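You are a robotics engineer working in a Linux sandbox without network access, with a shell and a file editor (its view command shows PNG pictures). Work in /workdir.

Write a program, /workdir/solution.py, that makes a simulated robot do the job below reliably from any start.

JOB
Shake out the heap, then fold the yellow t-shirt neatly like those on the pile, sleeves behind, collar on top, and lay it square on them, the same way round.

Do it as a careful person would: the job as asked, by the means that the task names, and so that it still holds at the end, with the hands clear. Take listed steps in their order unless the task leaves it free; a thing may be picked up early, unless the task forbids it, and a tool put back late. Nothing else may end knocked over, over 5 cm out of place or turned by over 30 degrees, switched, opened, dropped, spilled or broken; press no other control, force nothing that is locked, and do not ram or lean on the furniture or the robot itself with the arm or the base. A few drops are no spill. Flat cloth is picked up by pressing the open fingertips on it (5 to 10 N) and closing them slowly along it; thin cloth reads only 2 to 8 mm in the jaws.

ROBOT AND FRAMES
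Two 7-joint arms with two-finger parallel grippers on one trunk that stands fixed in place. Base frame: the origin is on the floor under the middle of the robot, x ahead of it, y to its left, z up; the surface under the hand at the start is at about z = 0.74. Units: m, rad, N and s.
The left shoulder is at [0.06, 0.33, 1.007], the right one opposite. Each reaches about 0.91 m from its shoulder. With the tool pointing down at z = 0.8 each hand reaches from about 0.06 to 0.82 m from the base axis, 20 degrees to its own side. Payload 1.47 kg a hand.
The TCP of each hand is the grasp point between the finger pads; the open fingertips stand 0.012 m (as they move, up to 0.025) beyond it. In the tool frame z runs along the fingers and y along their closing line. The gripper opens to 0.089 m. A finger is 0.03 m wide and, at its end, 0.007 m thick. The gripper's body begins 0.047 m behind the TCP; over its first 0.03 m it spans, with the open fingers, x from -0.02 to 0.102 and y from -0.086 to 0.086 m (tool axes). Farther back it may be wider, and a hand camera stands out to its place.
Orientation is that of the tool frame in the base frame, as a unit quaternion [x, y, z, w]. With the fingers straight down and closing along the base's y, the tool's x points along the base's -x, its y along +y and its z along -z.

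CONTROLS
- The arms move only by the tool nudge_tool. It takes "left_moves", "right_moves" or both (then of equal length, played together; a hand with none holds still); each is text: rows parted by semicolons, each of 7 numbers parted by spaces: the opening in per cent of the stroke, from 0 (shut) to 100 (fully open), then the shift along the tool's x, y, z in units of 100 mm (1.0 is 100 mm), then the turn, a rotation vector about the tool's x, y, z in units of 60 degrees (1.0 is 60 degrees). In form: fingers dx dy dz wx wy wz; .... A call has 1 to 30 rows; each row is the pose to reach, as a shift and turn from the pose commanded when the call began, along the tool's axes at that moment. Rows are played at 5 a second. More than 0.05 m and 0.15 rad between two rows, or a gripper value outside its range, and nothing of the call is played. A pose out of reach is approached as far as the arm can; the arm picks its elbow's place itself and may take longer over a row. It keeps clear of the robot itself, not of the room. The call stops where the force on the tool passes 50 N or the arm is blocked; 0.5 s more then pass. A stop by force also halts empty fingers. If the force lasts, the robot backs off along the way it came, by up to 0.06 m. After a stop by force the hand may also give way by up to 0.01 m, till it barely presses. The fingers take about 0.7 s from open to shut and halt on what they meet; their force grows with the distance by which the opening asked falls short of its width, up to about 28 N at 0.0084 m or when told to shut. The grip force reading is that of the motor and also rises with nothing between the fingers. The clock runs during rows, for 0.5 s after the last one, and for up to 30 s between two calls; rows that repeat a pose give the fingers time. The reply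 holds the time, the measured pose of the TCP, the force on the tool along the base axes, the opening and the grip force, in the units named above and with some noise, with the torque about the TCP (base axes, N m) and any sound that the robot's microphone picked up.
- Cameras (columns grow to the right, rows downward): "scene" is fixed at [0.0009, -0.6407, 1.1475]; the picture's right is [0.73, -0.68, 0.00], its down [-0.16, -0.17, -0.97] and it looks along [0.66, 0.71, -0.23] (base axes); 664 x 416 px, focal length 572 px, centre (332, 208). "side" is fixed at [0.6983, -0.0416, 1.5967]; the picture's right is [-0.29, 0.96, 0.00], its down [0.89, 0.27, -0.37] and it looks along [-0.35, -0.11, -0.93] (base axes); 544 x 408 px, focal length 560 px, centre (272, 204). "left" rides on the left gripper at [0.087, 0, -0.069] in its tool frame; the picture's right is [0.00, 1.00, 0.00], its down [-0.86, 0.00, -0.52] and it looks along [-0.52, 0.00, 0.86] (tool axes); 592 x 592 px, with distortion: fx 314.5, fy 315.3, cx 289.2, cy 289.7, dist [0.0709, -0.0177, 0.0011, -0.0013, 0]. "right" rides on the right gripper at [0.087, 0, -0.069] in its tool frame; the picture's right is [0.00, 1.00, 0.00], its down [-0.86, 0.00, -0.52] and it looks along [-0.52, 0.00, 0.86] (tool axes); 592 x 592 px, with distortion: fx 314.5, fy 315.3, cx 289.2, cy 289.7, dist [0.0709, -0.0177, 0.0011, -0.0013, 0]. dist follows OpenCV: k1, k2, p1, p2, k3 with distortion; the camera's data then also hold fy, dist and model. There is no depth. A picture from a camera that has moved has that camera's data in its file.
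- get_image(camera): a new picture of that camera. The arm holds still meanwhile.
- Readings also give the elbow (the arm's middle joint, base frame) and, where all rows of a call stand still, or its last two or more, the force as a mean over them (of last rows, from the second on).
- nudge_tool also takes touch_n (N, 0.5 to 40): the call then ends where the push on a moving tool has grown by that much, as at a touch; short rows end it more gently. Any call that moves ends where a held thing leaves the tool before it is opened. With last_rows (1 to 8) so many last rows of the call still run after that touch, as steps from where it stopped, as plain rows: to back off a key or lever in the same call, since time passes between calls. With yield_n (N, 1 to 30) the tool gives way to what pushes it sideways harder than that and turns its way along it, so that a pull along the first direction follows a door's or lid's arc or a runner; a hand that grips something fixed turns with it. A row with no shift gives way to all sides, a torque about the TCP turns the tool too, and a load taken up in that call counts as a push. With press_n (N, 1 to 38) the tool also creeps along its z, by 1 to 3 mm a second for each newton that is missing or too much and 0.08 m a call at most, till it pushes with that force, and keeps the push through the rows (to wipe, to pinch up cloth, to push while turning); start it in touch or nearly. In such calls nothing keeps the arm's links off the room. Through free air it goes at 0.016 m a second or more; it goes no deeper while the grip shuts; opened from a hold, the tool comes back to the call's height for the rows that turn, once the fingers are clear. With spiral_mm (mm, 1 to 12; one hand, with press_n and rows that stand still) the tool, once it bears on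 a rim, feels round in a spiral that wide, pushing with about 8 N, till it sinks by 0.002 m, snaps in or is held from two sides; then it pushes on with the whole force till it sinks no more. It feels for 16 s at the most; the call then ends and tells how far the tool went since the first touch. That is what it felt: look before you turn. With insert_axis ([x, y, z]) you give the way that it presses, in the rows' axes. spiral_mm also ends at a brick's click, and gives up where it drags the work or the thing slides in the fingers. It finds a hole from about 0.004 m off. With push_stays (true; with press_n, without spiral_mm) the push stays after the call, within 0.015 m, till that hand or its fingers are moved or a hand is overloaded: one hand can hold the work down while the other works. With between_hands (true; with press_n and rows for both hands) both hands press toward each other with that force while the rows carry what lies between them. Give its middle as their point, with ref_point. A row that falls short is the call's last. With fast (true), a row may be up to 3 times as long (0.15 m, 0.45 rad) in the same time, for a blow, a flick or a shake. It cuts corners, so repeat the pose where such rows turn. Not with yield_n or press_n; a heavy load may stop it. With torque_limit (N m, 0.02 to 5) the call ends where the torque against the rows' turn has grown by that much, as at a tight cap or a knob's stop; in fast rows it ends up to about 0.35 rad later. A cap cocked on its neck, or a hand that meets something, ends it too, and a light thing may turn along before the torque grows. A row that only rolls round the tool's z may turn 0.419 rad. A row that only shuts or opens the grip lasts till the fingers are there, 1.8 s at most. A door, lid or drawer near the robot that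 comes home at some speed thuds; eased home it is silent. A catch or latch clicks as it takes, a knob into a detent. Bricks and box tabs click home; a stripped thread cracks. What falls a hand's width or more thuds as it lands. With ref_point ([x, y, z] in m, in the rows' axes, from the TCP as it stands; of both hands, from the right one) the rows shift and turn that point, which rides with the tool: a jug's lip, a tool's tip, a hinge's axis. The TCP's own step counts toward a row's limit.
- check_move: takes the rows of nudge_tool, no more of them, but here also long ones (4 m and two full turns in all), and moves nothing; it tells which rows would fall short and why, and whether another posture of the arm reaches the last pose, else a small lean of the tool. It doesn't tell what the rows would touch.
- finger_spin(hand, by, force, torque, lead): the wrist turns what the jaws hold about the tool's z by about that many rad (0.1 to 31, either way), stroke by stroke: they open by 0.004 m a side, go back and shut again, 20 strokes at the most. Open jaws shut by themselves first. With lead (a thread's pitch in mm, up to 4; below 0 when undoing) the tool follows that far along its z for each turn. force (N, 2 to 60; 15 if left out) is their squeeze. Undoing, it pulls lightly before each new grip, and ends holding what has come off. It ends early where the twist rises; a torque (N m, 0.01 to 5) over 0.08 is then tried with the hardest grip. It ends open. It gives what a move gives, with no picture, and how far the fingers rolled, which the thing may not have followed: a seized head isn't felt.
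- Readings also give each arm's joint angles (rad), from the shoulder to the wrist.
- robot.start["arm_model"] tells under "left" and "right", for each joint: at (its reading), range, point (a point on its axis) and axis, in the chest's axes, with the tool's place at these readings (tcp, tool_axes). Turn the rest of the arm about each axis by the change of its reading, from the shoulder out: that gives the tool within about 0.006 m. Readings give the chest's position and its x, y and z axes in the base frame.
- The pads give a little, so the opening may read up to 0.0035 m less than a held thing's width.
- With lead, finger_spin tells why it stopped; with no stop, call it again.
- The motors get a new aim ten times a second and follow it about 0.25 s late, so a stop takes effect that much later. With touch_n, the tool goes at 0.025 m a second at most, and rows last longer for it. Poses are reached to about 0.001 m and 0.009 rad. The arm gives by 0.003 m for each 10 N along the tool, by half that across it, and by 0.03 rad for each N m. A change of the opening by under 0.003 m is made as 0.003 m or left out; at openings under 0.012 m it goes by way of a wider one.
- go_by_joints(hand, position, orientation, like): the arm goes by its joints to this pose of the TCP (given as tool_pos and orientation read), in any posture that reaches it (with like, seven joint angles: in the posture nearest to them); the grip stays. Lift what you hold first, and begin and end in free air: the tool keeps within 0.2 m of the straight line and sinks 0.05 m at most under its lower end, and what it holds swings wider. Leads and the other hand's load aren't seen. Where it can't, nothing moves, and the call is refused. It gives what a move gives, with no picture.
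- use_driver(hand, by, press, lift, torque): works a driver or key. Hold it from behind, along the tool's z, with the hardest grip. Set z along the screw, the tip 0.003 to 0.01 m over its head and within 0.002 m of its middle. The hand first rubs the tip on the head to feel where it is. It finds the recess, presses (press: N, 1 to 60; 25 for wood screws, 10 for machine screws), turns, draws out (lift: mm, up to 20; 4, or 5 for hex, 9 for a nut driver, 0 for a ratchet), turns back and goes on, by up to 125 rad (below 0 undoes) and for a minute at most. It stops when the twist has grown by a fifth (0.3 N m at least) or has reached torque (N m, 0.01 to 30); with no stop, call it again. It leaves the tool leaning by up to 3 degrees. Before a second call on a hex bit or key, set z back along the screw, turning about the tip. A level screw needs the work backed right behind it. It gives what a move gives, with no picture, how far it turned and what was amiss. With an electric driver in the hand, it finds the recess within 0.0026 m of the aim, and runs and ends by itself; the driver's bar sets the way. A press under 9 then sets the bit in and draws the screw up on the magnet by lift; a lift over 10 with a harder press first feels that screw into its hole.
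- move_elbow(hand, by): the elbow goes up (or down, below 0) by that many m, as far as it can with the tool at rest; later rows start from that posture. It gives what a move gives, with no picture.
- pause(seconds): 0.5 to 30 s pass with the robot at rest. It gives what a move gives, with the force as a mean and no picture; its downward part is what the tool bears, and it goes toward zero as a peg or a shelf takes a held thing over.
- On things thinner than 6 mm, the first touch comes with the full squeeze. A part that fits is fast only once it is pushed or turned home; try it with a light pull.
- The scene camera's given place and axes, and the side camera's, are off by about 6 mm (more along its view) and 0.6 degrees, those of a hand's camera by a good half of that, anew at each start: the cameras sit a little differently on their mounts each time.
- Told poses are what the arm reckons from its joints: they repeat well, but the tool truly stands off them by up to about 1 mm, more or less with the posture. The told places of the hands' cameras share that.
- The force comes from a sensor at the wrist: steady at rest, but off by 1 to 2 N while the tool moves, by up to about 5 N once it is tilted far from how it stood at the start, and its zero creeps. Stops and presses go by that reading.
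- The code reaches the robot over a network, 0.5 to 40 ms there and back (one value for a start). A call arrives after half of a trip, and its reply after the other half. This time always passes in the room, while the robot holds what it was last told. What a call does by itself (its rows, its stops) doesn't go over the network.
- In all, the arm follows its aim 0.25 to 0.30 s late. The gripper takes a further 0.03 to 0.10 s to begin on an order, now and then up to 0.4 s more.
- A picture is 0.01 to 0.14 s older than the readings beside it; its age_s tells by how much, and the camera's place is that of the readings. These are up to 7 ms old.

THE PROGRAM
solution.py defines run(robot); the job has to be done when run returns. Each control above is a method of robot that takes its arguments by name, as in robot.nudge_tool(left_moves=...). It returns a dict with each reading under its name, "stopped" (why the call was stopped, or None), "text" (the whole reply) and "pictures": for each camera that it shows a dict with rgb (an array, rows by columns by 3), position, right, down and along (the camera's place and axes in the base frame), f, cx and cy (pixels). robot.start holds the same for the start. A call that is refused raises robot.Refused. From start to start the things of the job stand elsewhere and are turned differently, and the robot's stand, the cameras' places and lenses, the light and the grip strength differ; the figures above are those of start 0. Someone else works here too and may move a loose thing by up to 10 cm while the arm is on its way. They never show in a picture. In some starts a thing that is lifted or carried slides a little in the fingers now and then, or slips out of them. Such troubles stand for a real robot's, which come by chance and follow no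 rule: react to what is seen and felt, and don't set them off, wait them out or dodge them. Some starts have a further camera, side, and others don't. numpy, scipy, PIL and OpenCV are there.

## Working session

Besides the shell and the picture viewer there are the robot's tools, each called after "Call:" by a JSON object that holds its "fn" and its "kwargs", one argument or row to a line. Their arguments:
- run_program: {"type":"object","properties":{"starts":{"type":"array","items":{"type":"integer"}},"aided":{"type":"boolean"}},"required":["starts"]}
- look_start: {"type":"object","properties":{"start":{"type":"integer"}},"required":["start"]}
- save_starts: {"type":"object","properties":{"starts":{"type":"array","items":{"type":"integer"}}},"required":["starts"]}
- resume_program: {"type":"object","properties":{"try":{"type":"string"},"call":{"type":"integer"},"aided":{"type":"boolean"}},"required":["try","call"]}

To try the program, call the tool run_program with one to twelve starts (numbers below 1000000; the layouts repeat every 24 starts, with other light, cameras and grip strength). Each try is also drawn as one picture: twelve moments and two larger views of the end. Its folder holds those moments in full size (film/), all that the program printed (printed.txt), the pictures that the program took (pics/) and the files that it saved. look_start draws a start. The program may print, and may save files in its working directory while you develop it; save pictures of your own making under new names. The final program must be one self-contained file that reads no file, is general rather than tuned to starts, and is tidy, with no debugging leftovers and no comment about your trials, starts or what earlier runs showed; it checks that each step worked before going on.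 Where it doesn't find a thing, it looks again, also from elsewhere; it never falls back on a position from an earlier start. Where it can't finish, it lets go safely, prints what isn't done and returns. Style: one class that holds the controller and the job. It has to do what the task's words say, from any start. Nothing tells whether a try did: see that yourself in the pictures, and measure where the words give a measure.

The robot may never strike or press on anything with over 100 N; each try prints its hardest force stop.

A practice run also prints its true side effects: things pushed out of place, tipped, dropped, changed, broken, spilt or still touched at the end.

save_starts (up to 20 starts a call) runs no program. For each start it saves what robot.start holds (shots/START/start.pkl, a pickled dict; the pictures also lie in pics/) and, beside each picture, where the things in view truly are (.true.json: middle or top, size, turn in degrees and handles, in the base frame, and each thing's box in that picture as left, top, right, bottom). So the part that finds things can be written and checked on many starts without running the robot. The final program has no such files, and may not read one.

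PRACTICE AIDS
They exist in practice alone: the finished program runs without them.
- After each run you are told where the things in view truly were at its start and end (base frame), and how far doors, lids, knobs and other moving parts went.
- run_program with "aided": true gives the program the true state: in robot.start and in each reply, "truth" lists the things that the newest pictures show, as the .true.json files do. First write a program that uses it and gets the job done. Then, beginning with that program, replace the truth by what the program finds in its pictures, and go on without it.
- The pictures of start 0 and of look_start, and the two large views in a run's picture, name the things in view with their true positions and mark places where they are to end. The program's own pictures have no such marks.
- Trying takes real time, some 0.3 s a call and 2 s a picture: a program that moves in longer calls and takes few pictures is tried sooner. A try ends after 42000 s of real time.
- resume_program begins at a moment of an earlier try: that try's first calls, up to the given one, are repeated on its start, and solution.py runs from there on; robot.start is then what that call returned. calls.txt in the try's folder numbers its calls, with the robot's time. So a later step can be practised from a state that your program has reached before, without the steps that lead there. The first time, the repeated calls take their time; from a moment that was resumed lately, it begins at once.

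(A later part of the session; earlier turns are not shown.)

```bash
cd /workdir && cat src/job.py && cat src/tail.py && cat dev/e13.py
```

```text
    # ---- looking ----

    def picture(self, hand):
        """A picture from a hand's camera, with the camera's known error taken out."""
        picture = self.robot.get_image(camera=hand)['pictures'][hand]
        error = self.camera_error[hand] * np.exp(1j * self.aim[hand][3])
        return {**picture, 'position': np.array(picture['position']) - [error.real, error.imag, 0.0]}

    def view_from(self, hand, place, height, lean, z, yaw=0.0):
        other = HANDS[hand == 'left']
        self.travel({other: self.parked(other), hand: self.viewpoint(hand, place, height, lean, yaw)}, 2)
        return self.plan(self.picture(hand), z)

    def calibrate(self, hand, place, height, z):
        """Find a camera's error: it turns with the hand, while flat cloth seen from one place stays where it is."""
        views, turns = [], []
        for roll in (-1.2, 1.2):
            views.append(self.view_from(hand, place, height, 0.25, z, self.bearing(self.outward(hand, place)) + SIDE[hand] * roll))
            turns.append(np.exp(1j * self.aim[hand][3]))
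        self.camera_error[hand] += complex(*self.offset(*views, place)) / (turns[1] - turns[0])

    def parked(self, hand):
        """A pose out of the way of the other hand and its camera."""
        y = SIDE[hand] * max(0.36, SIDE[hand] * self.area.origin[1] + 0.55)
        return self.pose(hand, (0.36, np.clip(y, -0.7, 0.85)), 1.08, SIDE[hand] * 0.4, opening=100.0)

    def travel(self, goals, dwell=0):
        """Rise clear of the things on the table, then go to these poses, the hands in their order."""
        low = {hand: self.shifted(hand, UP * (HOVER - self.aim[hand][2])) for hand in goals if self.aim[hand][2] < HOVER - 0.03}
        if low:
            self.move(low, QUICK)
        for hand, goal in goals.items():
            if np.linalg.norm((goal - self.aim[hand])[:4]) > 0.05:
                self.swing(hand, goal)
        return self.move(goals, QUICK, dwell)

    def overview(self, attempt):
        """A picture of the whole table from each hand, at each attempt from another place."""
        x, y, shift = OUTLOOKS[attempt]
        self.travel({hand: self.viewpoint(hand, (x, SIDE[hand] * y + shift), 1.33, 0.47) for hand in HANDS}, 3)
        return {hand: self.picture(hand) for hand in HANDS}

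    def survey(self):
        """Find the table's edges and the pile, and choose where to work."""
        for attempt in range(len(OUTLOOKS)):
            pictures = self.overview(attempt)
            self.near_edge, self.left_edge = 0.0, 1.0
            self.left_edge = self.table_edge(self.plan(pictures['left'], TABLE), np.array([0.6, 0.1]), np.array([0, 1.0]))[1]
            self.near_edge = self.table_edge(self.plan(pictures['right'], TABLE), np.array([0.45, -0.24]), np.array([-1.0, 0]))[0]
            piles = [(abs(pile.centre[1] - picture['position'][1]), pile) for picture in pictures.values()
                     for pile in self.find_pile(self.plan(picture, self.pile_top))]
            if piles:
                self.pile = min(piles, key=lambda item: item[0])[1]
                self.area = self.choose_area()
                return pictures
        raise LookupError('no pile of folded shirts is in sight')

    def locate(self, pictures):
        """The middle of the loose shirt in the picture that shows the most of it, or None."""
        masks = [self.find_shirt(self.plan(picture, TABLE + 0.005))[0] for picture in pictures.values()]
        masks = [mask for mask in masks if mask is not None]
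        return self.places(max(masks, key=np.sum)).mean(0) if masks else None

    def choose_area(self):
        """Where the shirt is best spread: on the table, clear of the pile and in reach of both hands."""
        along = np.repeat([0.0, 0.15, 0.27, 0.33, 0.42], 2)
        side = np.outer([0.19, 0.17, 0.22, 0.255, 0.14], [1, -1]).ravel()
        best, area = np.inf, None
        for x, y, angle in itertools.product(np.arange(0.03, 0.13, 0.02), np.arange(0.14, 0.42, 0.01), np.arange(-0.4, 0.41, 0.05)):
            frame = SimpleNamespace(origin=np.array([self.near_edge + x, self.left_edge - y]), up=self.heading(angle))
            rim = self.in_frame(frame, along, side)
            room = np.r_[rim[:, 0] - self.near_edge - 0.025, self.left_edge - rim[:, 1], self.pile_distance(rim) - 0.01]
            far = max(np.linalg.norm(self.in_frame(frame, 0.45, SIDE[hand] * 0.15) - SHOULDER[hand][:2]) for hand in HANDS)
            cost = (10 * np.maximum(-room, 0).sum() + 0.6 * np.maximum(0.02 - room, 0).sum() + 0.12 * abs(angle)
                    + 0.3 * max(far - 0.72, 0) + 4 * max(far - 0.87, 0) + 0.5 * max(0.33 - frame.origin[0], 0))
            if cost < best:
                best, area = cost, frame
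        return area

    def look(self, place=None, height=1.3, lean=0.52, z=TABLE + 0.005):
        """Look down with the left hand's camera until all of the shirt is in sight, and keep it as a mask."""
        place = self.in_frame(self.area, 0.1) if place is None else place
        for attempt in range(len(OUTLOOKS)):
            if place is not None:
                self.view = self.view_from('left', place, height, lean, z)
                self.mask, whole = self.find_shirt(self.view)
                if whole:
                    return
            place = self.locate(self.overview(attempt)) if self.mask is None else self.places(self.mask).mean(0)
            height, lean = min(height + 0.05 * attempt, 1.36), 0.28
        if self.mask is None:
            raise LookupError('the shirt is not in sight')

    def look_at_pile(self):
        """Measure the pile's place anew, from straight above."""
        for attempt, shift in enumerate(((0.0, 0.0), (0.0, 0.0), (-0.08, -0.06), (-0.08, 0.06), (0.0, 0.0))):
            piles = self.find_pile(self.view_from('right', self.pile.centre + shift, 1.2 + 0.03 * attempt, 0.25, self.pile_top))
            piles = [pile for pile in piles if np.linalg.norm(pile.centre - self.pile.centre) < 0.15]
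            if piles:
                moved = np.linalg.norm(piles[0].centre - self.pile.centre)
                self.pile = piles[0]
                if moved < 0.04:
                    return
        raise LookupError('the pile is not in sight')

    # ---- handling cloth ----

    def grip(self, hand, spot, out, camera=None, anchor=1.0, splay=(0.0, 0.0), roll_limit=2.1, opening=50.0, tilt=0.0):
        """The pose that sets a hand on the cloth for a pinch, and what that pose costs.

        The jaws close along the way out over the cloth's edge and meet at the spot; with an anchor of 1 the inner
        finger stays where it is. Where the arm must lean to get there, it leans about the closing line, which is
        turned as far as that takes.
        """
        outward = self.outward(hand, spot)
        camera = outward if camera is None else camera
        for turn, extra in sorted(itertools.product(np.linspace(-1.5, 1.5, 21), np.arange(0, 0.75, 0.03)),
                                  key=lambda pair: abs(pair[0]) + 2 * pair[1]):
            line = self.heading(self.bearing(out) + turn)
            normal = self.across(line)
            rolls = [self.wrap(self.bearing(sign * normal) - self.bearing(outward)) for sign in (1, -1)]
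            yaw = max((self.bearing(outward) + roll for roll in rolls if abs(roll) < roll_limit),
                      key=lambda yaw: self.heading(yaw) @ camera)
            lean = np.clip(normal @ splay + extra * np.sign(normal @ outward), -0.75, 0.75)
            pose = self.pose(hand, spot + anchor * line * (opening - 6) * STROKE / 2, TABLE + 0.015 * np.sin(abs(lean)),
                             yaw, lean * normal - tilt * line, opening)
            best = SimpleNamespace(pose=pose, spot=spot, line=line, anchor=anchor, cost=abs(turn) + 2 * extra)
            if max(self.stretch(hand, pose), self.stretch(hand, np.r_[spot, pose[2:]])) <= ARM - 0.004:
                return best
        best.cost = 9.0
        return best

    def clearance(self, grip):
        """How far the fingers of a pinch stay from the pile."""
        reach = grip.pose[6] * STROKE / 2 + 0.018
        rim = [grip.pose[:2] + a * reach * grip.line + b * 0.016 * self.across(grip.line)
               for a in (-1, -0.5, 0, 0.5, 1) for b in (-1, 1)]
        return self.pile_distance(rim).min()

    def holds(self, hand):
        """Whether there is cloth in the jaws; a very thin gap counts only under the full squeeze."""
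        gap = self.reading[hand + '_finger_gap']
        return (0.0012 if self.reading[hand + '_grip_force'] > 10 else 0.002) < gap < 0.017

    def press(self, hands, force):
        """Lower the fingertips until they bear on what is under them."""
        for _ in range(6):
            self.play({hand: [self.aim[hand]] * 4 for hand in hands}, press_n=force)
            if all(self.reading[hand + '_force'][2] > 0.65 * force for hand in hands):
                return True
        return False

    def pinch(self, grips, thickness=0.0):
        """Press the open fingertips on the cloth and close them slowly along it; False, with open jaws, at a miss."""
        def raised(height):
            return {hand: grip.pose + np.r_[-0.012 * grip.pose[4:6], height, 0, 0, 0, 0] for hand, grip in grips.items()}
        idle = {hand: self.parked(hand) for hand in HANDS if hand not in grips}
        if not (self.travel({**idle, **raised(HOVER - TABLE)}) and self.move(raised(0.01 + thickness))):
            return False
        self.press(list(grips), 7)
        count = int(max(grip.pose[6] for grip in grips.values()) / 5)
        rows = {hand: [self.shifted(hand, np.r_[-grip.anchor * (grip.pose[6] - max(opening, 6)) * STROKE / 2 * grip.line, 0.0], opening)
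                       for opening in [*np.linspace(grip.pose[6], 14, count)[1:], 0.0]] for hand, grip in grips.items()}
        if not self.play(rows, press_n=7):
            self.play({hand: [self.shifted(hand, opening=0.0)] * 2 for hand in grips})
        if all(self.holds(hand) for hand in grips):
            return True
        self.let_go(list(grips))
        return False

    def carry(self, ways, speed=0.22, dwell=0):
        """Move with the cloth, which has to stay in the jaws."""
        for _ in range(3):
            arrived = self.move(ways, speed, dwell)
            if not all(self.holds(hand) for hand in ways):
                raise RuntimeError('the shirt slipped out of the fingers')
            if arrived:
                return
            hand = next(iter(ways))
            points = np.array([pose[:3] for pose in ways[hand]])
            nearest = np.argmin(np.linalg.norm(points - self.aim[hand][:3], axis=1))
            ways = {hand: way[min(nearest + 1, len(way) - 1):] for hand, way in ways.items()}

    def let_go(self, hands, away=None, opening=32.0):
        """Open the jaws, draw each hand this far away, and rise."""
        away = away or dict.fromkeys(hands, (0.0, 0.0))
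        self.move({hand: [self.shifted(hand, opening=opening), self.shifted(hand, np.r_[away[hand], 0.004], opening),
                          self.shifted(hand, np.r_[away[hand], 0.05], opening)] for hand in hands}, 0.15)

    def put_down(self):
        """Lay whatever the hands still hold on the free part of the table, and open them."""
        holders = [hand for hand in HANDS if self.holds(hand) and self.aim[hand][6] < 1]
        if len(holders) == 1 and self.aim[holders[0]][2] > HOVER:
            hand, other = holders[0], HANDS[holders[0] == 'left']
            self.move({other: self.parked(other)})
            self.move({hand: [self.pose(hand, self.in_frame(self.area, 0.2, -SIDE[hand] * side), z)
                              for side, z in ((0.15, 1.26), (0.15, 1.15), (-0.12, 0.79))]})
        elif holders:
            drop = min(self.aim[hand][2] for hand in holders) - self.pile_top - 0.03
            self.move({hand: self.shifted(hand, -UP * max(drop, 0.0)) for hand in holders})
        self.let_go([hand for hand in HANDS if self.aim[hand][6] < 30] or HANDS)

    def holding(self, hand, frame, along, side, z, pitch=0.0):
        """The pose of one of two hands that hold the cloth square to a frame."""
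        return self.pose(hand, self.in_frame(frame, along, side), z, self.bearing(frame.up) + self.facing[hand],
                         pitch * frame.up - SIDE[hand] * self.splay[hand] * self.across(frame.up))

    def pair(self, frame, half, points):
        """Waypoints for both hands, side by side along a frame, from places and heights."""
        return {hand: [self.holding(hand, frame, along, SIDE[hand] * half, *rest) for along, *rest in points] for hand in HANDS}

    def hold_square_to(self, up):
        """Note how the hands stand to the cloth that they hold far apart; half of their distance."""
        self.facing = {hand: self.aim[hand][3] - self.bearing(up) for hand in HANDS}
        self.splay = dict.fromkeys(HANDS, 0.0)
        return np.linalg.norm(self.aim['left'][:2] - self.aim['right'][:2]) / 2

    def drag(self, start, end, turn, line, force=8.0, opening=100.0):
        """Shift and turn cloth under the open fingertips of one hand, which are set on it along a line."""
        hand = min(HANDS, key=lambda hand: max(abs(np.linalg.norm(place - SHOULDER[hand][:2]) - 0.5) for place in (start, end)))
        middle = np.mean([self.bearing(self.outward(hand, place)) for place in (start, end)])
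        yaw = min((self.bearing(line) + quarter * np.pi / 2 for quarter in (-3, -1, 1, 3)), key=lambda yaw: abs(yaw + turn / 2 - middle))
        yaw = np.clip(yaw + turn / 2 - middle, abs(turn) / 2 - ROLL + 0.2, ROLL - 0.2 - abs(turn) / 2) + middle - turn / 2
        other = HANDS[hand == 'left']
        self.travel({other: self.parked(other), hand: self.pose(hand, start, HOVER, yaw, opening=opening)})
        self.move({hand: self.pose(hand, start, TABLE + 0.02)}, 0.12)
        self.press([hand], force)
        begin, goal = self.aim[hand], self.pose(hand, end, self.aim[hand][2], yaw + turn, opening=100.0)
        self.move({hand: goal}, 0.05, press_n=force)
        self.move({hand: self.shifted(hand, UP * 0.06)}, 0.12)

    # ---- shaking out ----

    def shake(self, half, along, z):
        self.carry(self.pair(self.area, half, [(along, z - 0.07), (along, z), (along, z - 0.07), (along, z)]), 0.65, 2)

    def corner_grip(self, hand, corner, line, depth):
        options = []
        for inset, aside, turn in itertools.product((0.0, 0.01, 0.02), (0, -0.5, 0.5), (0, 0.4, -0.4, 0.8, -0.8, 1.2, -1.2, 1.57)):
            spot = corner.place - (depth + inset) * self.heading(self.bearing(corner.out) + aside)
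            grip = self.grip(hand, spot, self.heading(self.bearing(line) + turn), corner.out, anchor=0.0)
            grip.cost += 40 * inset + 0.5 * abs(aside) + 0.4 * abs(turn) + 300 * max(0.008 - self.clearance(grip), 0)
            options.append(grip)
            if grip.cost < 0.01:
                break
        return min(options, key=lambda grip: grip.cost)

    def shake_by_corners(self, rank, misses):
< truncated lines 250-314 >
..._by_corners(shakes * (shakes > 1), misses)
                shakes, lays = shakes + done, 0
            elif hem.up @ self.area.up < 0.7:
                turn = self.wrap(self.bearing(self.area.up) - self.bearing(hem.up))
                self.drag(self.places(self.mask).mean(0), self.in_frame(self.area, 0.2), turn, self.across(hem.up))
                done, lays = True, 0
            else:
                shirt = self.square_up(self.mask, hem, 0.04, 0.21 if lays else 0.14)
                face_up = (self.view.printed & self.mask).sum() * CELL ** 2 > 0.004
                print('lay', lays, shirt, face_up, self.unevenness(shirt))
                if lays and not face_up and self.unevenness(shirt) < 0.004 + 0.004 * lays:
                    return shirt
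                done = self.shake_by_hem(shirt, face_up, misses)
                lays += done
            misses = 0 if done else misses + 1
            if done and not self.camera_error['left']:
                self.calibrate('left', self.in_frame(self.area, 0.2), 1.3, TABLE + 0.005)
            self.look()
        raise RuntimeError('the shirt would not lie flat')

    # ---- folding ----

    def fold_over(self, spot, target):
        """With the hand that is better placed, pinch the cloth's edge at a spot and lay it over to the target."""
        out = self.unit(spot - target)
        grips = {hand: self.grip(hand, spot, out) for hand in HANDS}

        def awkward(hand):
            distances = [np.linalg.norm(place - SHOULDER[hand][:2]) for place in (spot, target)]
            return grips[hand].cost + max(distances) + 8 * max(0.31 - distances[0], 0)
        hand = min(HANDS, key=awkward)
        if self.pinch({hand: grips[hand]}):
            start = self.aim[hand]
            span = np.linalg.norm(target - spot)
            self.move({hand: [self.pose(hand, start[:2] + share * (target - start[:2]), TABLE + 0.014 + rise * span, lean=start[4:6])
                              for share, rise in ARC]}, 0.16)
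            self.let_go([hand], {hand: -0.008 * out})

    def fold_side(self, shirt, side, along, line, flat):
        """Fold one side of the shirt over a line along it, by the edge that lay at this place when it was flat.

        Earlier folds swing the cloth round the neck; the edge is taken where it is now and laid as from where it was.
        """
        aside = side * self.across(shirt.up)
        rays = [-0.008, 0.0, 0.008]
        edge = self.in_frame(shirt, along) + self.extent(flat, self.in_frame(shirt, along), aside, rays) * aside
        sleeve = along > shirt.length / 2
        pivot = self.in_frame(shirt, 0.86 * shirt.length if sleeve else along, side * 0.06)
        for attempt in range(4):
            if self.extent(self.mask, self.in_frame(shirt, along), aside, rays) < line + 0.03:
                return
            swing = self.shoulder_angle(self.mask, shirt, pivot, side) - self.shoulder_angle(flat, shirt, pivot, side)
            way = self.heading(self.bearing(edge - pivot) + 0.9 * side * np.clip(swing, 0, 0.35) * sleeve)
            reach = self.extent(self.mask, pivot, way, rays) - 0.023 - 0.005 * attempt
            was = self.to_frame(shirt, pivot + reach * self.unit(edge - pivot))
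            self.fold_over(pivot + reach * way, self.in_frame(shirt, was[0], 2 * side * line - was[1]))
            self.look()
        raise RuntimeError('a side would not fold')

    def shoulder_angle(self, mask, shirt, pivot, side):
        """The angle from the way to the collar, at which a circle round the pivot meets the shoulder."""
        angles = np.arange(0.6, 2.4, 0.01)
        circle = pivot + 0.115 * self.heading(self.bearing(shirt.up) + side * angles).T
        return angles[np.argmax(self.sample(mask, circle))]

    def fold_sides(self, shirt):
        """Fold both sides and their sleeves onto the back; the frame of the strip that is left."""
        flat = self.mask
        for along, inset in ((0.024, self.P['hem_in']), (0.72 * shirt.length, self.P['sleeve_in'])):
            for side in (-1, 1):
                self.fold_side(shirt, side, along, self.pile.width / 2 - inset, flat)
        return self.square_up(self.mask, shirt, 0.03, 0.37)

    def bring_in_reach(self, strip):
        """Where a shoulder of the strip is too far for its hand, slide the strip nearer; its frame then."""
        def too_far(frame):
            return max(np.linalg.norm(self.in_frame(frame, along, SIDE[hand] * SPAN) - SHOULDER[hand][:2]) - 0.79
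                       for hand in HANDS for along in (-0.19, 0.19))
        now = SimpleNamespace(origin=self.in_frame(strip, strip.length / 2), up=strip.up)
        if too_far(now) < 0.04:
            return strip
        best, goal = np.inf, None
        for x, y, turn in itertools.product(np.arange(-0.1, 0.03, 0.01), np.arange(-0.2, 0.05, 0.01), np.arange(-0.4, 0.21, 0.1)):
            frame = SimpleNamespace(origin=now.origin + [x, y], up=self.heading(self.bearing(now.up) + turn))
            rim = self.in_frame(frame, *np.meshgrid(np.linspace(-0.23, 0.23, 9), (-0.1, 0.1))).reshape(-1, 2)
            room = np.r_[rim[:, 0].min() - self.near_edge - 0.02, self.pile_distance(rim).min() - 0.03, frame.origin[0] - 0.5]
            cost = 10 * np.maximum(-room, 0).sum() + 3 * max(too_far(frame), 0) + np.hypot(x, y) + 0.12 * abs(turn)
            if cost < best:
                best, goal = cost, frame
        self.drag(now.origin, goal.origin, self.bearing(goal.up) - self.bearing(now.up), now.up, self.P['drag'])
        self.look(self.in_frame(goal, -0.07))
        return self.square_up(self.mask, SimpleNamespace(origin=self.in_frame(goal, -strip.length / 2), up=goal.up), 0.06, 0.34)

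    def take_shoulders(self, strip, attempt):
        """Pinch the strip's end on both sides of the collar; for each hand its place in the frame, or None."""
        catch, span = self.P['catch'] + (0.0, 0.007, -0.003, 0.012)[attempt], SPAN - (0.0, 0.0, 0.008, 0.004)[attempt]
        middle = self.in_frame(strip, strip.length / 2)
        spots = {hand: np.array([strip.length / 2 - catch + self.extent(self.mask, middle, strip.up, SIDE[hand] * (
            span + np.linspace(-0.01, 0.01, 7))), SIDE[hand] * span]) for hand in HANDS}
        rolls = {hand: abs(self.bearing(strip.up) + SIDE[hand] * np.pi / 2
                           - self.bearing(self.outward(hand, self.in_frame(strip, *spots[hand])))) for hand in HANDS}
        inward = max(HANDS, key=rolls.get) if max(rolls.values()) > 2.2 else None
        self.splay = {hand: 0.3 if hand == inward else 0.1 for hand in HANDS}
        self.facing = {hand: SIDE[hand] * np.pi / 2 * (-1 if hand == inward else 1) for hand in HANDS}
        grips = {hand: self.grip(hand, self.in_frame(strip, *spots[hand]), strip.up, self.heading(self.bearing(strip.up) + self.facing[hand]),
                                 splay=-self.splay[hand] * SIDE[hand] * self.across(strip.up), roll_limit=2.8,
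                                 opening=(catch + 0.02) / STROKE, tilt=0.04) for hand in HANDS}
        print('spots', spots, strip)
        return spots if self.pinch(grips, 0.006) else None

    def fold_half(self, strip):
        """With both hands, lay the shoulders onto the hem; the frame of the packet."""
        for attempt in range(4):
            strip = self.square_up(self.mask, strip, 0.06, 0.34)
            spots = self.take_shoulders(strip, attempt)
            if spots:
                break
            self.look(self.in_frame(strip, 0.1))
        else:
            raise RuntimeError('the shoulders would not be taken')
        ways = {}
        for hand, (start, side) in spots.items():
            span = 2 * start - strip.length + self.P['over']
            ways[hand] = [self.holding(hand, strip, start - share * span, side, TABLE + 0.02 + 0.9 * rise * span) for share, rise in ARC]
        self.carry(ways, 0.16)
        self.let_go(HANDS, dict.fromkeys(HANDS, -self.P['sweep'] * strip.up))
        return self.look_at_packet(self.in_frame(strip, 0.1), -strip.up)

    def look_at_packet(self, place, up):
        self.look(place, 1.22, 0.3, TABLE + 0.012)
        packet = self.find_packet(self.mask, up)
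        print('packet', packet)
        return packet

    # ---- stacking ----

    def turning_place(self):
        """Where the packet's middle is to lie once it is turned: clear of the pile and in reach of both hands."""
        best, place = np.inf, None
        for along, side, turn in itertools.product(np.arange(0.08, 0.31, 0.02), np.arange(-0.2, 0.17, 0.02), np.arange(-0.4, 0.41, 0.1)):
            frame = SimpleNamespace(origin=self.in_frame(self.area, along, side), up=self.heading(self.bearing(self.area.up) + turn))
            room = np.array([frame.origin[0] - self.near_edge, self.left_edge - frame.origin[1], self.pile_distance(frame.origin)]) - 0.17
            distances = np.array([np.linalg.norm(self.in_frame(frame, 0.045, SIDE[hand] * 0.06) - SHOULDER[hand][:2]) for hand in HANDS])
            cost = (10 * np.maximum(-room, 0).sum() + 2 * np.maximum(np.abs(distances - 0.55) - 0.18, 0).sum() + 0.3 * abs(side)
                    + 0.3 * abs(along - 0.12) + 0.03 * abs(self.wrap(self.bearing(frame.up) - self.bearing(self.pile.up))) + 0.06 * abs(turn))
            if cost < best:
                best, place = cost, frame
        return place

    def turn_round(self, packet):
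        """Turn the packet on the table until its collar points away, like those on the pile; its frame then."""
        goal = self.turning_place()
        for _ in range(4):
            if packet.up @ goal.up > 0.85:
                return packet
            turn = self.wrap(self.bearing(goal.up) - self.bearing(packet.up))
            line = packet.up if self.P['along'] else self.across(packet.up)
            self.drag(self.in_frame(packet, packet.length / 2), goal.origin, 1.05 * turn, line, self.P['force'], self.P['open'])
            packet = self.look_at_packet(goal.origin + [0.02, 0.0], goal.up)
        raise RuntimeError('the folded shirt would not turn')

    def take_sides(self, packet, along, attempt):
        """Pinch all layers of the packet at both sides; half of the hands' distance and their middle, or None."""
        catch, tilt = self.P['scatch'] + 0.004 * attempt, self.P['stilt']
        grips, sides = {}, {}
        for hand in HANDS:
            aside = SIDE[hand] * self.across(packet.up)
            sides[hand] = SIDE[hand] * (self.extent(self.mask, self.in_frame(packet, along), aside, np.linspace(-0.015, 0.015, 7)) - catch)
            grips[hand] = self.grip(hand, self.in_frame(packet, along, sides[hand]), aside, packet.up,
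                                    opening=(catch + 0.018) / STROKE, tilt=tilt)
        self.facing, self.splay = dict.fromkeys(HANDS, 0.0), dict.fromkeys(HANDS, tilt)
        print('sides', sides, [grip.cost for grip in grips.values()])
        return sides if self.pinch(grips, 0.012) else None

    def stack(self, packet):
        """Carry the packet by its sides and lay it on the pile, the fold first."""
        P = self.P
        for attempt in range(4):
            self.look_at_pile()
            drop = P['share'] * packet.length
            sides = self.take_sides(packet, drop, attempt)
            if sides:
                break
            packet = self.look_at_packet(self.in_frame(packet, 0.12), packet.up)
        else:
            raise RuntimeError('the folded shirt would not be taken')
        pile, top = self.pile, self.pile_top
        half, middle = (sides['left'] - sides['right']) / 2 + P['taut'], (sides['left'] + sides['right']) / 2
        start = SimpleNamespace(origin=self.in_frame(packet, 0.0, middle), up=packet.up)
        goal = SimpleNamespace(origin=pile.centre + (P['ahead'] - packet.length / 2) * pile.up + middle * self.across(pile.up), up=pile.up)
        pitch = P['pitch']
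        self.carry(self.pair(start, half, [(drop - 0.004, TABLE + 0.04, pitch / 2), (0.75 * drop, TABLE + 0.6 * drop, pitch),
                                           (0.5 * drop, top + drop + 0.03, pitch)]), 0.15)
        self.carry(self.pair(goal, half, [(0.4 * drop, top + drop + 0.02, pitch)]), 0.2, 2)
        self.hook()
        self.carry(self.pair(goal, half, [(0.45 * drop, top + 0.85 * drop, pitch), (0.75 * drop, top + 0.55 * drop, pitch),
                                          (0.97 * drop, top + 0.035, pitch), (drop, top + 0.014, 0.0)]), 0.1)
        self.hook()
        self.let_go(HANDS, {hand: 0.03 * SIDE[hand] * self.across(goal.up) for hand in HANDS}, 40.0)

    # ---- the job ----

    def fold_and_stack(self, place):
        for _ in range(self.P['rounds']):
            try:
                strip = self.bring_in_reach(self.fold_sides(self.spread(place)))
                self.stack(self.turn_round(self.fold_half(strip)))
                return
            except RuntimeError as trouble:
                print(f'Starting over: {trouble}.')
                self.put_down()
                place = self.in_frame(self.area, 0.2)
        raise LookupError('the shirt is not folded and not on the pile')

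    def work(self):
        try:
            place = self.locate(self.survey())
            self.calibrate('right', self.pile.centre, 1.2, self.pile_top)
            self.look_at_pile()
            self.fold_and_stack(place)
        except (LookupError, self.robot.Refused) as trouble:
            print(f'Not done: {trouble}.')
            self.put_down()
        self.travel({hand: self.parked(hand) for hand in HANDS})


def run(robot):
    ShirtFolder(robot).work()
KEYS=@KEYS@
ORDER=[0,1,2,3,5,8,10,12,13,14,19,20]
class Dev(ShirtFolder):
    def hook(s):
        s.robot.tag='hang'; s.robot.get_image(camera='scene')
    def picture(s,hand):
        f=sys._getframe(1); names=[]
        while f: names.append(f.f_code.co_name); f=f.f_back
        for key,tag in (('overview','over'),('calibrate','cal'),('look_at_pile','pile'),('spread','lay'),('fold_side','side'),('bring_in_reach','moved'),('turn_round','turned'),('stack','again'),('look_at_packet','half'),('fold_half','side'),('work','end')):
            if key in names: s.robot.tag=tag; break
        return super().picture(hand)
    def survey(s):
        r=super().survey(); print(s.near_edge,s.left_edge,s.pile,s.area)
        n=min(KEYS,key=lambda n:np.linalg.norm(np.array(KEYS[n])-s.pile.centre)); i=ORDER.index(n) if n in ORDER else n%12
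        s.P=dict(rounds=1,hem_in=0.003,sleeve_in=[0.003,0.007][i//3%2],drag=6.,catch=0.033,over=0.037,sweep=[0.02,0.03][i%2],scatch=0.033,stilt=0.38,taut=0.004,ahead=0.0,share=[0.66,0.74][i//2%2],pitch=[0.0,0.3][(i+i//4)%2])
        s.P.update(dict(zip(('force','open','along'),[(3.5,100.,0),(8.,65.,0),(4.,70.,0),(4.,100.,1),(4.,75.,1),(2.5,80.,0)][i%6])))
        print('layout',n,i,s.P); return r
    def work(s):
        super().work()
        print(s.camera_error,s.pile); s.view_from('right',s.pile.centre,1.2,0.25,0.8); s.robot.get_image(camera='scene')
```

```bash
cd /workdir && cat src/see.py
```

```text
    # ---- sight ----

    @staticmethod
    def to_cells(points):
        return (np.asarray(points, float) - ORIGIN) / CELL

    @staticmethod
    def disc(radius):
        return cv2.getStructuringElement(cv2.MORPH_ELLIPSE, (2 * round(radius / CELL) + 1,) * 2)

    def sample(self, layer, points):
        """The values of a plan view's layer at places on the table."""
        cells = np.rint(self.to_cells(points)).astype(int)
        return layer[np.clip(cells[..., 0], 0, GRID[0] - 1), np.clip(cells[..., 1], 0, GRID[1] - 1)]

    @staticmethod
    def places(mask):
        return ORIGIN + CELL * np.argwhere(mask)

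    @staticmethod
    def outline(mask):
        contours, _ = cv2.findContours(mask.astype(np.uint8), cv2.RETR_EXTERNAL, cv2.CHAIN_APPROX_NONE)
        points = ORIGIN + CELL * max(contours, key=len)[:, 0, ::-1]
        return points if cv2.contourArea(points.astype(np.float32), True) > 0 else points[::-1]

    @staticmethod
    def blobs(mask, least_area):
        """The connected parts of a mask, the largest first."""
        count, labels, stats, _ = cv2.connectedComponentsWithStats(mask.astype(np.uint8))
        order = sorted(range(1, count), key=lambda label: -stats[label, cv2.CC_STAT_AREA])
        return [labels == label for label in order if stats[label, cv2.CC_STAT_AREA] * CELL ** 2 >= least_area]

    def plan(self, picture, z):
        """A picture drawn onto the level z: its colours, what is in sight, and where cloth and print are."""
        x, y = np.meshgrid(*(ORIGIN[i] + CELL * np.arange(GRID[i]) for i in (0, 1)), indexing='ij')
        rays = np.stack([x, y, np.full(GRID, z)], -1) - picture['position']
        depth = np.maximum(rays @ picture['along'], 1e-3)
        a, b = (np.clip(rays @ picture[axis] / depth, -1.2, 1.2) for axis in ('right', 'down'))
        k1, k2, p1, p2, k3 = picture.get('dist', np.zeros(5))
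        r2 = a * a + b * b
        gain = 1 + r2 * (k1 + r2 * (k2 + r2 * k3))
        u = picture['cx'] + picture['f'] * (a * gain + 2 * p1 * a * b + p2 * (r2 + 2 * a * a))
        v = picture['cy'] + picture.get('fy', picture['f']) * (b * gain + p1 * (r2 + 2 * b * b) + 2 * p2 * a * b)
        u, v = u.astype(np.float32), v.astype(np.float32)
        free = np.zeros(picture['rgb'].shape[:2], np.uint8)
        cv2.fillPoly(free, [np.int32(np.array(WINDOW) * free.shape[::-1])], 1)
        seen = cv2.remap(free, u, v, cv2.INTER_NEAREST) > 0
        raw = cv2.remap(cv2.GaussianBlur(picture['rgb'], (0, 0), 0.6), u, v, cv2.INTER_LINEAR).astype(np.float32)
        top = seen & (x > self.near_edge + 0.005) & (y < self.left_edge - 0.005) & (x < FAR_EDGE)

        plain = raw[top & (raw[..., 2] > 0.65 * raw[..., 1]) & (raw.max(-1) < 170) & (raw.max(-1) > 40)]
        cast = np.median(plain / plain.mean(1, keepdims=True), axis=0) if len(plain) > 500 else np.ones(3)
        red, green, blue = np.moveaxis(raw / cast, -1, 0)
        light = (red + green) / 2
        tint = light - blue
        yellow = top & (tint > np.interp(light, [30, 100], [16, 26])) & (green > 0.7 * red) & (red > 0.85 * green)
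        white = max(np.percentile(light[yellow], 99.5), 212) if yellow.any() else 255
        glaring = np.maximum(tint, -4) / 26 + (light - white + 42) / 30 > 1
        reds = (red - green > 16) & (green - blue < 0.6 * (red - green) + 8) & (light > 50)
        blues = (blue - red > 10) & (light > 50)
        near = [cv2.blur(np.float32(part), (15, 15)) > 0.1 for part in (reds, blues)]
        printed = cv2.morphologyEx(np.uint8((reds | blues) & near[0] & near[1] & top), cv2.MORPH_CLOSE, self.disc(0.012))
        printed = cv2.morphologyEx(printed, cv2.MORPH_OPEN, self.disc(0.004)) > 0
        cloth = cv2.morphologyEx(np.uint8((yellow | glaring | printed) & top), cv2.MORPH_OPEN, self.disc(0.002))
        cloth |= cv2.dilate(cloth, self.disc(0.004)) & (light > 0.8 * white) & top
        cloth = cv2.morphologyEx(cloth, cv2.MORPH_CLOSE, self.disc(0.004))
        contours, _ = cv2.findContours(cloth, cv2.RETR_EXTERNAL, cv2.CHAIN_APPROX_SIMPLE)
        cv2.drawContours(cloth, contours, -1, 1, -1)
        return SimpleNamespace(grey=raw.mean(-1), seen=seen, top=top, cloth=cloth > 0, yellow=yellow & top,
                               printed=printed, eye=np.array(picture['position']), raw=raw)

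    def table_edge(self, view, start, direction):
        """Going from a place along an axis, where the table top ends or passes out of sight."""
        bare = view.seen & (cv2.dilate(np.uint8(cv2.morphologyEx(np.uint8(view.cloth), cv2.MORPH_OPEN, self.disc(0.008))
                                                & cv2.dilate(np.uint8(view.yellow), self.disc(0.01))), self.disc(0.016)) == 0)
        steps = np.arange(0.0, 0.7, CELL)
        band = start + steps[:, None, None] * direction + np.arange(-0.15, 0.15, CELL)[:, None] * self.across(direction)
        grey = np.ma.array(np.log(self.sample(view.grey, band) + 15), mask=~self.sample(bare, band))
        change = grey[2:] - grey[:-2]
        strength = np.where(change.count(1) > 40, np.abs(np.ma.median(change, axis=1).filled(0)), 0)
        ends = (strength > 0.13) | ~self.sample(view.seen, start + steps[2:, None] * direction)
        return start + steps[np.argmax(np.r_[ends, True]) + 1] * direction

    def extent(self, mask, start, direction, offsets, share=50):
        """How far a mask runs from a line across the direction: a percentile over rays."""
        steps = np.arange(0.0, 0.6, CELL / 2)
        rays = start + steps[:, None, None] * direction + np.asarray(offsets)[:, None] * self.across(direction)
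        return np.percentile(steps[np.argmin(self.sample(mask, rays), axis=0)], share)

    def find_pile(self, view):
        """The folded shirts in a view: middle, way to the collar, width and length, and the print's middle."""
        found = []
        for patch in self.blobs(view.printed, 0.004):
            middle, sides, degrees = cv2.minAreaRect(self.places(patch).astype(np.float32))
            if min(sides) < 0.7 * max(sides):
                continue
            middle = np.array(middle)
            ways = [self.heading(np.radians(degrees + 90 * quarter)) for quarter in range(4)]
            rays = np.linspace(-0.03, 0.03, 13)
            up = -min(ways, key=lambda way: self.extent(view.cloth, middle, way, rays, 30))
            for _ in range(2):
                edges = [[self.extent(view.cloth, middle + along * up, side * self.across(up), [0.0])
                          for along in np.linspace(-0.03, 0.11, 15)] for side in (1, -1)]
                slopes = [side * (edge[i + 7] - edge[i]) / 0.07 for side, edge in zip((1, -1), edges) for i in range(8)]
                up = self.heading(self.bearing(up) + np.clip(np.median(slopes), -0.06, 0.06))
            left, right = np.percentile(edges, 30, axis=1)
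            fold = self.extent(view.cloth, middle, -up, rays, 30)
            collar = self.extent(view.cloth, middle, up, np.linspace(-0.065, 0.065, 27), 85)
            width, length = 2 * min(left, right) + min(abs(left - right), 0.004), fold + collar
            centre = middle + (collar - fold) / 2 * up
            rim = centre + [sign * (length / 2 + 0.008) * up + side * (width / 2 + 0.008) * self.across(up)
                            for sign in (1, -1) for side in (1, -1)]
            if 0.14 < width < 0.26 and width < length < 0.3 and self.sample(view.top, rim).all():
                found.append(SimpleNamespace(centre=centre, up=up, width=width, length=length, mark=middle))
        return found

    def pile_corners(self, margin=0.0):
        pile = self.pile
        return np.array([pile.centre + along * (pile.length / 2 + margin) * pile.up
                         + side * (pile.width / 2 + margin) * self.across(pile.up)
                         for along, side in ((1, 1), (-1, 1), (-1, -1), (1, -1))])

    def pile_distance(self, points):
        """How far places are from the pile's side; below 0 inside it."""
        pile = self.pile
        beyond = (np.abs((np.asarray(points) - pile.centre) @ np.c_[pile.up, self.across(pile.up)])
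                  - [pile.length / 2 + 0.008, pile.width / 2 + 0.008])
        return np.linalg.norm(np.maximum(beyond, 0), axis=-1) + np.minimum(beyond.max(-1), 0)

    def find_shirt(self, view):
        """The loose shirt in a view, as a mask, and whether all of it is in sight."""
        corners = self.pile_corners(0.014)
        shadow = view.eye[:2] + (corners - view.eye[:2]) * (view.eye[2] - TABLE) / (view.eye[2] - self.pile_top)
        hull = cv2.convexHull(np.int32(self.to_cells(np.r_[corners, shadow])[:, ::-1]))
        rest = np.uint8(view.cloth)
        cv2.fillConvexPoly(rest, hull, 0)
        rest = cv2.morphologyEx(rest, cv2.MORPH_OPEN, self.disc(0.002))
        unseen = cv2.dilate(np.uint8(~view.seen), self.disc(0.004)) > 0
        for mask in self.blobs(rest, 0.018):
            if view.yellow[mask].mean() > 0.15 and self.places(mask)[:, 1].mean() > self.pile.centre[1] - 0.1:
                return mask, (mask & unseen).sum() <= 20
        return None, False

    def corners(self, mask):
        """The sharp outer corners of an outline: place, way out and sharpness of each."""
        points = self.outline(mask)
        ahead, behind = np.roll(points, -12, 0) - points, points - np.roll(points, 12, 0)
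        turn = np.arctan2(behind[:, 0] * ahead[:, 1] - behind[:, 1] * ahead[:, 0], (behind * ahead).sum(1))
        peaks = (turn > 0.45) & (turn >= np.max([np.roll(turn, shift) for shift in range(-7, 8)], axis=0))
        return [SimpleNamespace(place=points[i], out=self.unit(self.unit(behind[i]) - self.unit(ahead[i])), turn=turn[i])
                for i in np.flatnonzero(peaks)]

    @staticmethod
    def in_frame(frame, along, side=0.0):
        """Places given along the shirt and to its left."""
        left = np.array([-frame.up[1], frame.up[0]])
        return frame.origin + np.multiply.outer(along, frame.up) + np.multiply.outer(side, left)

    def to_frame(self, frame, points):
        return (np.asarray(points) - frame.origin) @ np.c_[frame.up, self.across(frame.up)]

    def find_hem(self, mask):
        """The frame at the middle of the hem: a straight edge, square to two long straight sides."""
        best, found = 0.8, None
        for first, second in itertools.permutations(self.corners(mask), 2):
            half = np.linalg.norm(second.place - first.place) / 2
            if not 0.13 < half < 0.185:
                continue
            frame = SimpleNamespace(origin=(first.place + second.place) / 2, half=half,
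                                    up=self.across(self.unit(second.place - first.place)))
            along, side = np.linspace(0.02, 0.14, 15), np.linspace(-1, 1, 15) * (half - 0.025)
            inside = self.sample(mask, self.in_frame(frame, *np.meshgrid(along, side))).mean()
            outside = [self.sample(mask, self.in_frame(frame, *places)).mean() for places in
                       ((np.full(15, -0.022), side), (along, half + 0.028), (along, -half - 0.028))]
            score = inside - max(outside) - 2 * abs(half - 0.158)
            if score > best:
                best, found = score, frame
        return found

    def square_up(self, mask, frame, start, end):
        """The frame set midway between the cloth's sides, as they run from start to end, and on its near edge."""
        along = np.linspace(start, end, 21)
        left, right = (np.array([self.extent(mask, place, side * self.across(frame.up), [0.0])
                                 for place in self.in_frame(frame, along)]) for side in (1, -1))
        slope, offset = np.polyfit(along, (left - right) / 2, 1)
        half = np.median(left + right) / 2
        middle = self.in_frame(frame, along[10], offset + slope * along[10])
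        up = self.heading(self.bearing(frame.up) + np.arctan(slope))
        rays = np.linspace(-0.7, 0.7, 21) * half
        back, ahead = self.extent(mask, middle, -up, rays), self.extent(mask, middle, up, rays, 90)
        return SimpleNamespace(origin=middle - back * up, up=up, half=half, length=back + ahead)

    def farthest(self, mask, frame, way, start=-1.0, end=1.0):
        """The point of the outline, between start and end along the frame, that lies farthest this way."""
        points = self.to_frame(frame, self.outline(mask))
        points = points[(points[:, 0] > start) & (points[:, 0] < end)]
        return points[np.argmax(points @ way)]

    def find_packet(self, mask, up):
        """The frame at the middle of the folded shirt's fold; its collar is expected about this way."""
        middle, _, degrees = cv2.minAreaRect(self.places(mask).astype(np.float32))
        middle = np.array(middle)
        printed = self.places(self.view.printed & mask)
        if len(printed) * CELL ** 2 > 0.003:
            up = 0.02 * up + middle - printed.mean(0)
        up = max((self.heading(np.radians(degrees + 90 * quarter)) for quarter in range(4)), key=lambda way: way @ up)
        return self.square_up(mask, SimpleNamespace(origin=middle, up=up), -0.08, 0.06)

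    def offset(self, first, second, place):
        """How far the cloth round a place is shifted in the second view against the first."""
        shared = cv2.erode(np.uint8(first.top & second.top), self.disc(0.03)) > 0
        rim = cv2.morphologyEx(np.uint8(first.cloth), cv2.MORPH_GRADIENT, self.disc(0.024)) > 0
        points = self.places(shared & rim)
        points = points[np.linalg.norm(points - place, axis=1) < 0.3]
        cloth = self.sample(first.cloth, points)
        shifts = CELL * np.array(list(itertools.product(range(-13, 14), repeat=2)))
        misfit = [(self.sample(second.cloth, points + shift) != cloth).sum() + 300 * np.linalg.norm(shift) for shift in shifts]
        return shifts[np.argmin(misfit)]
```

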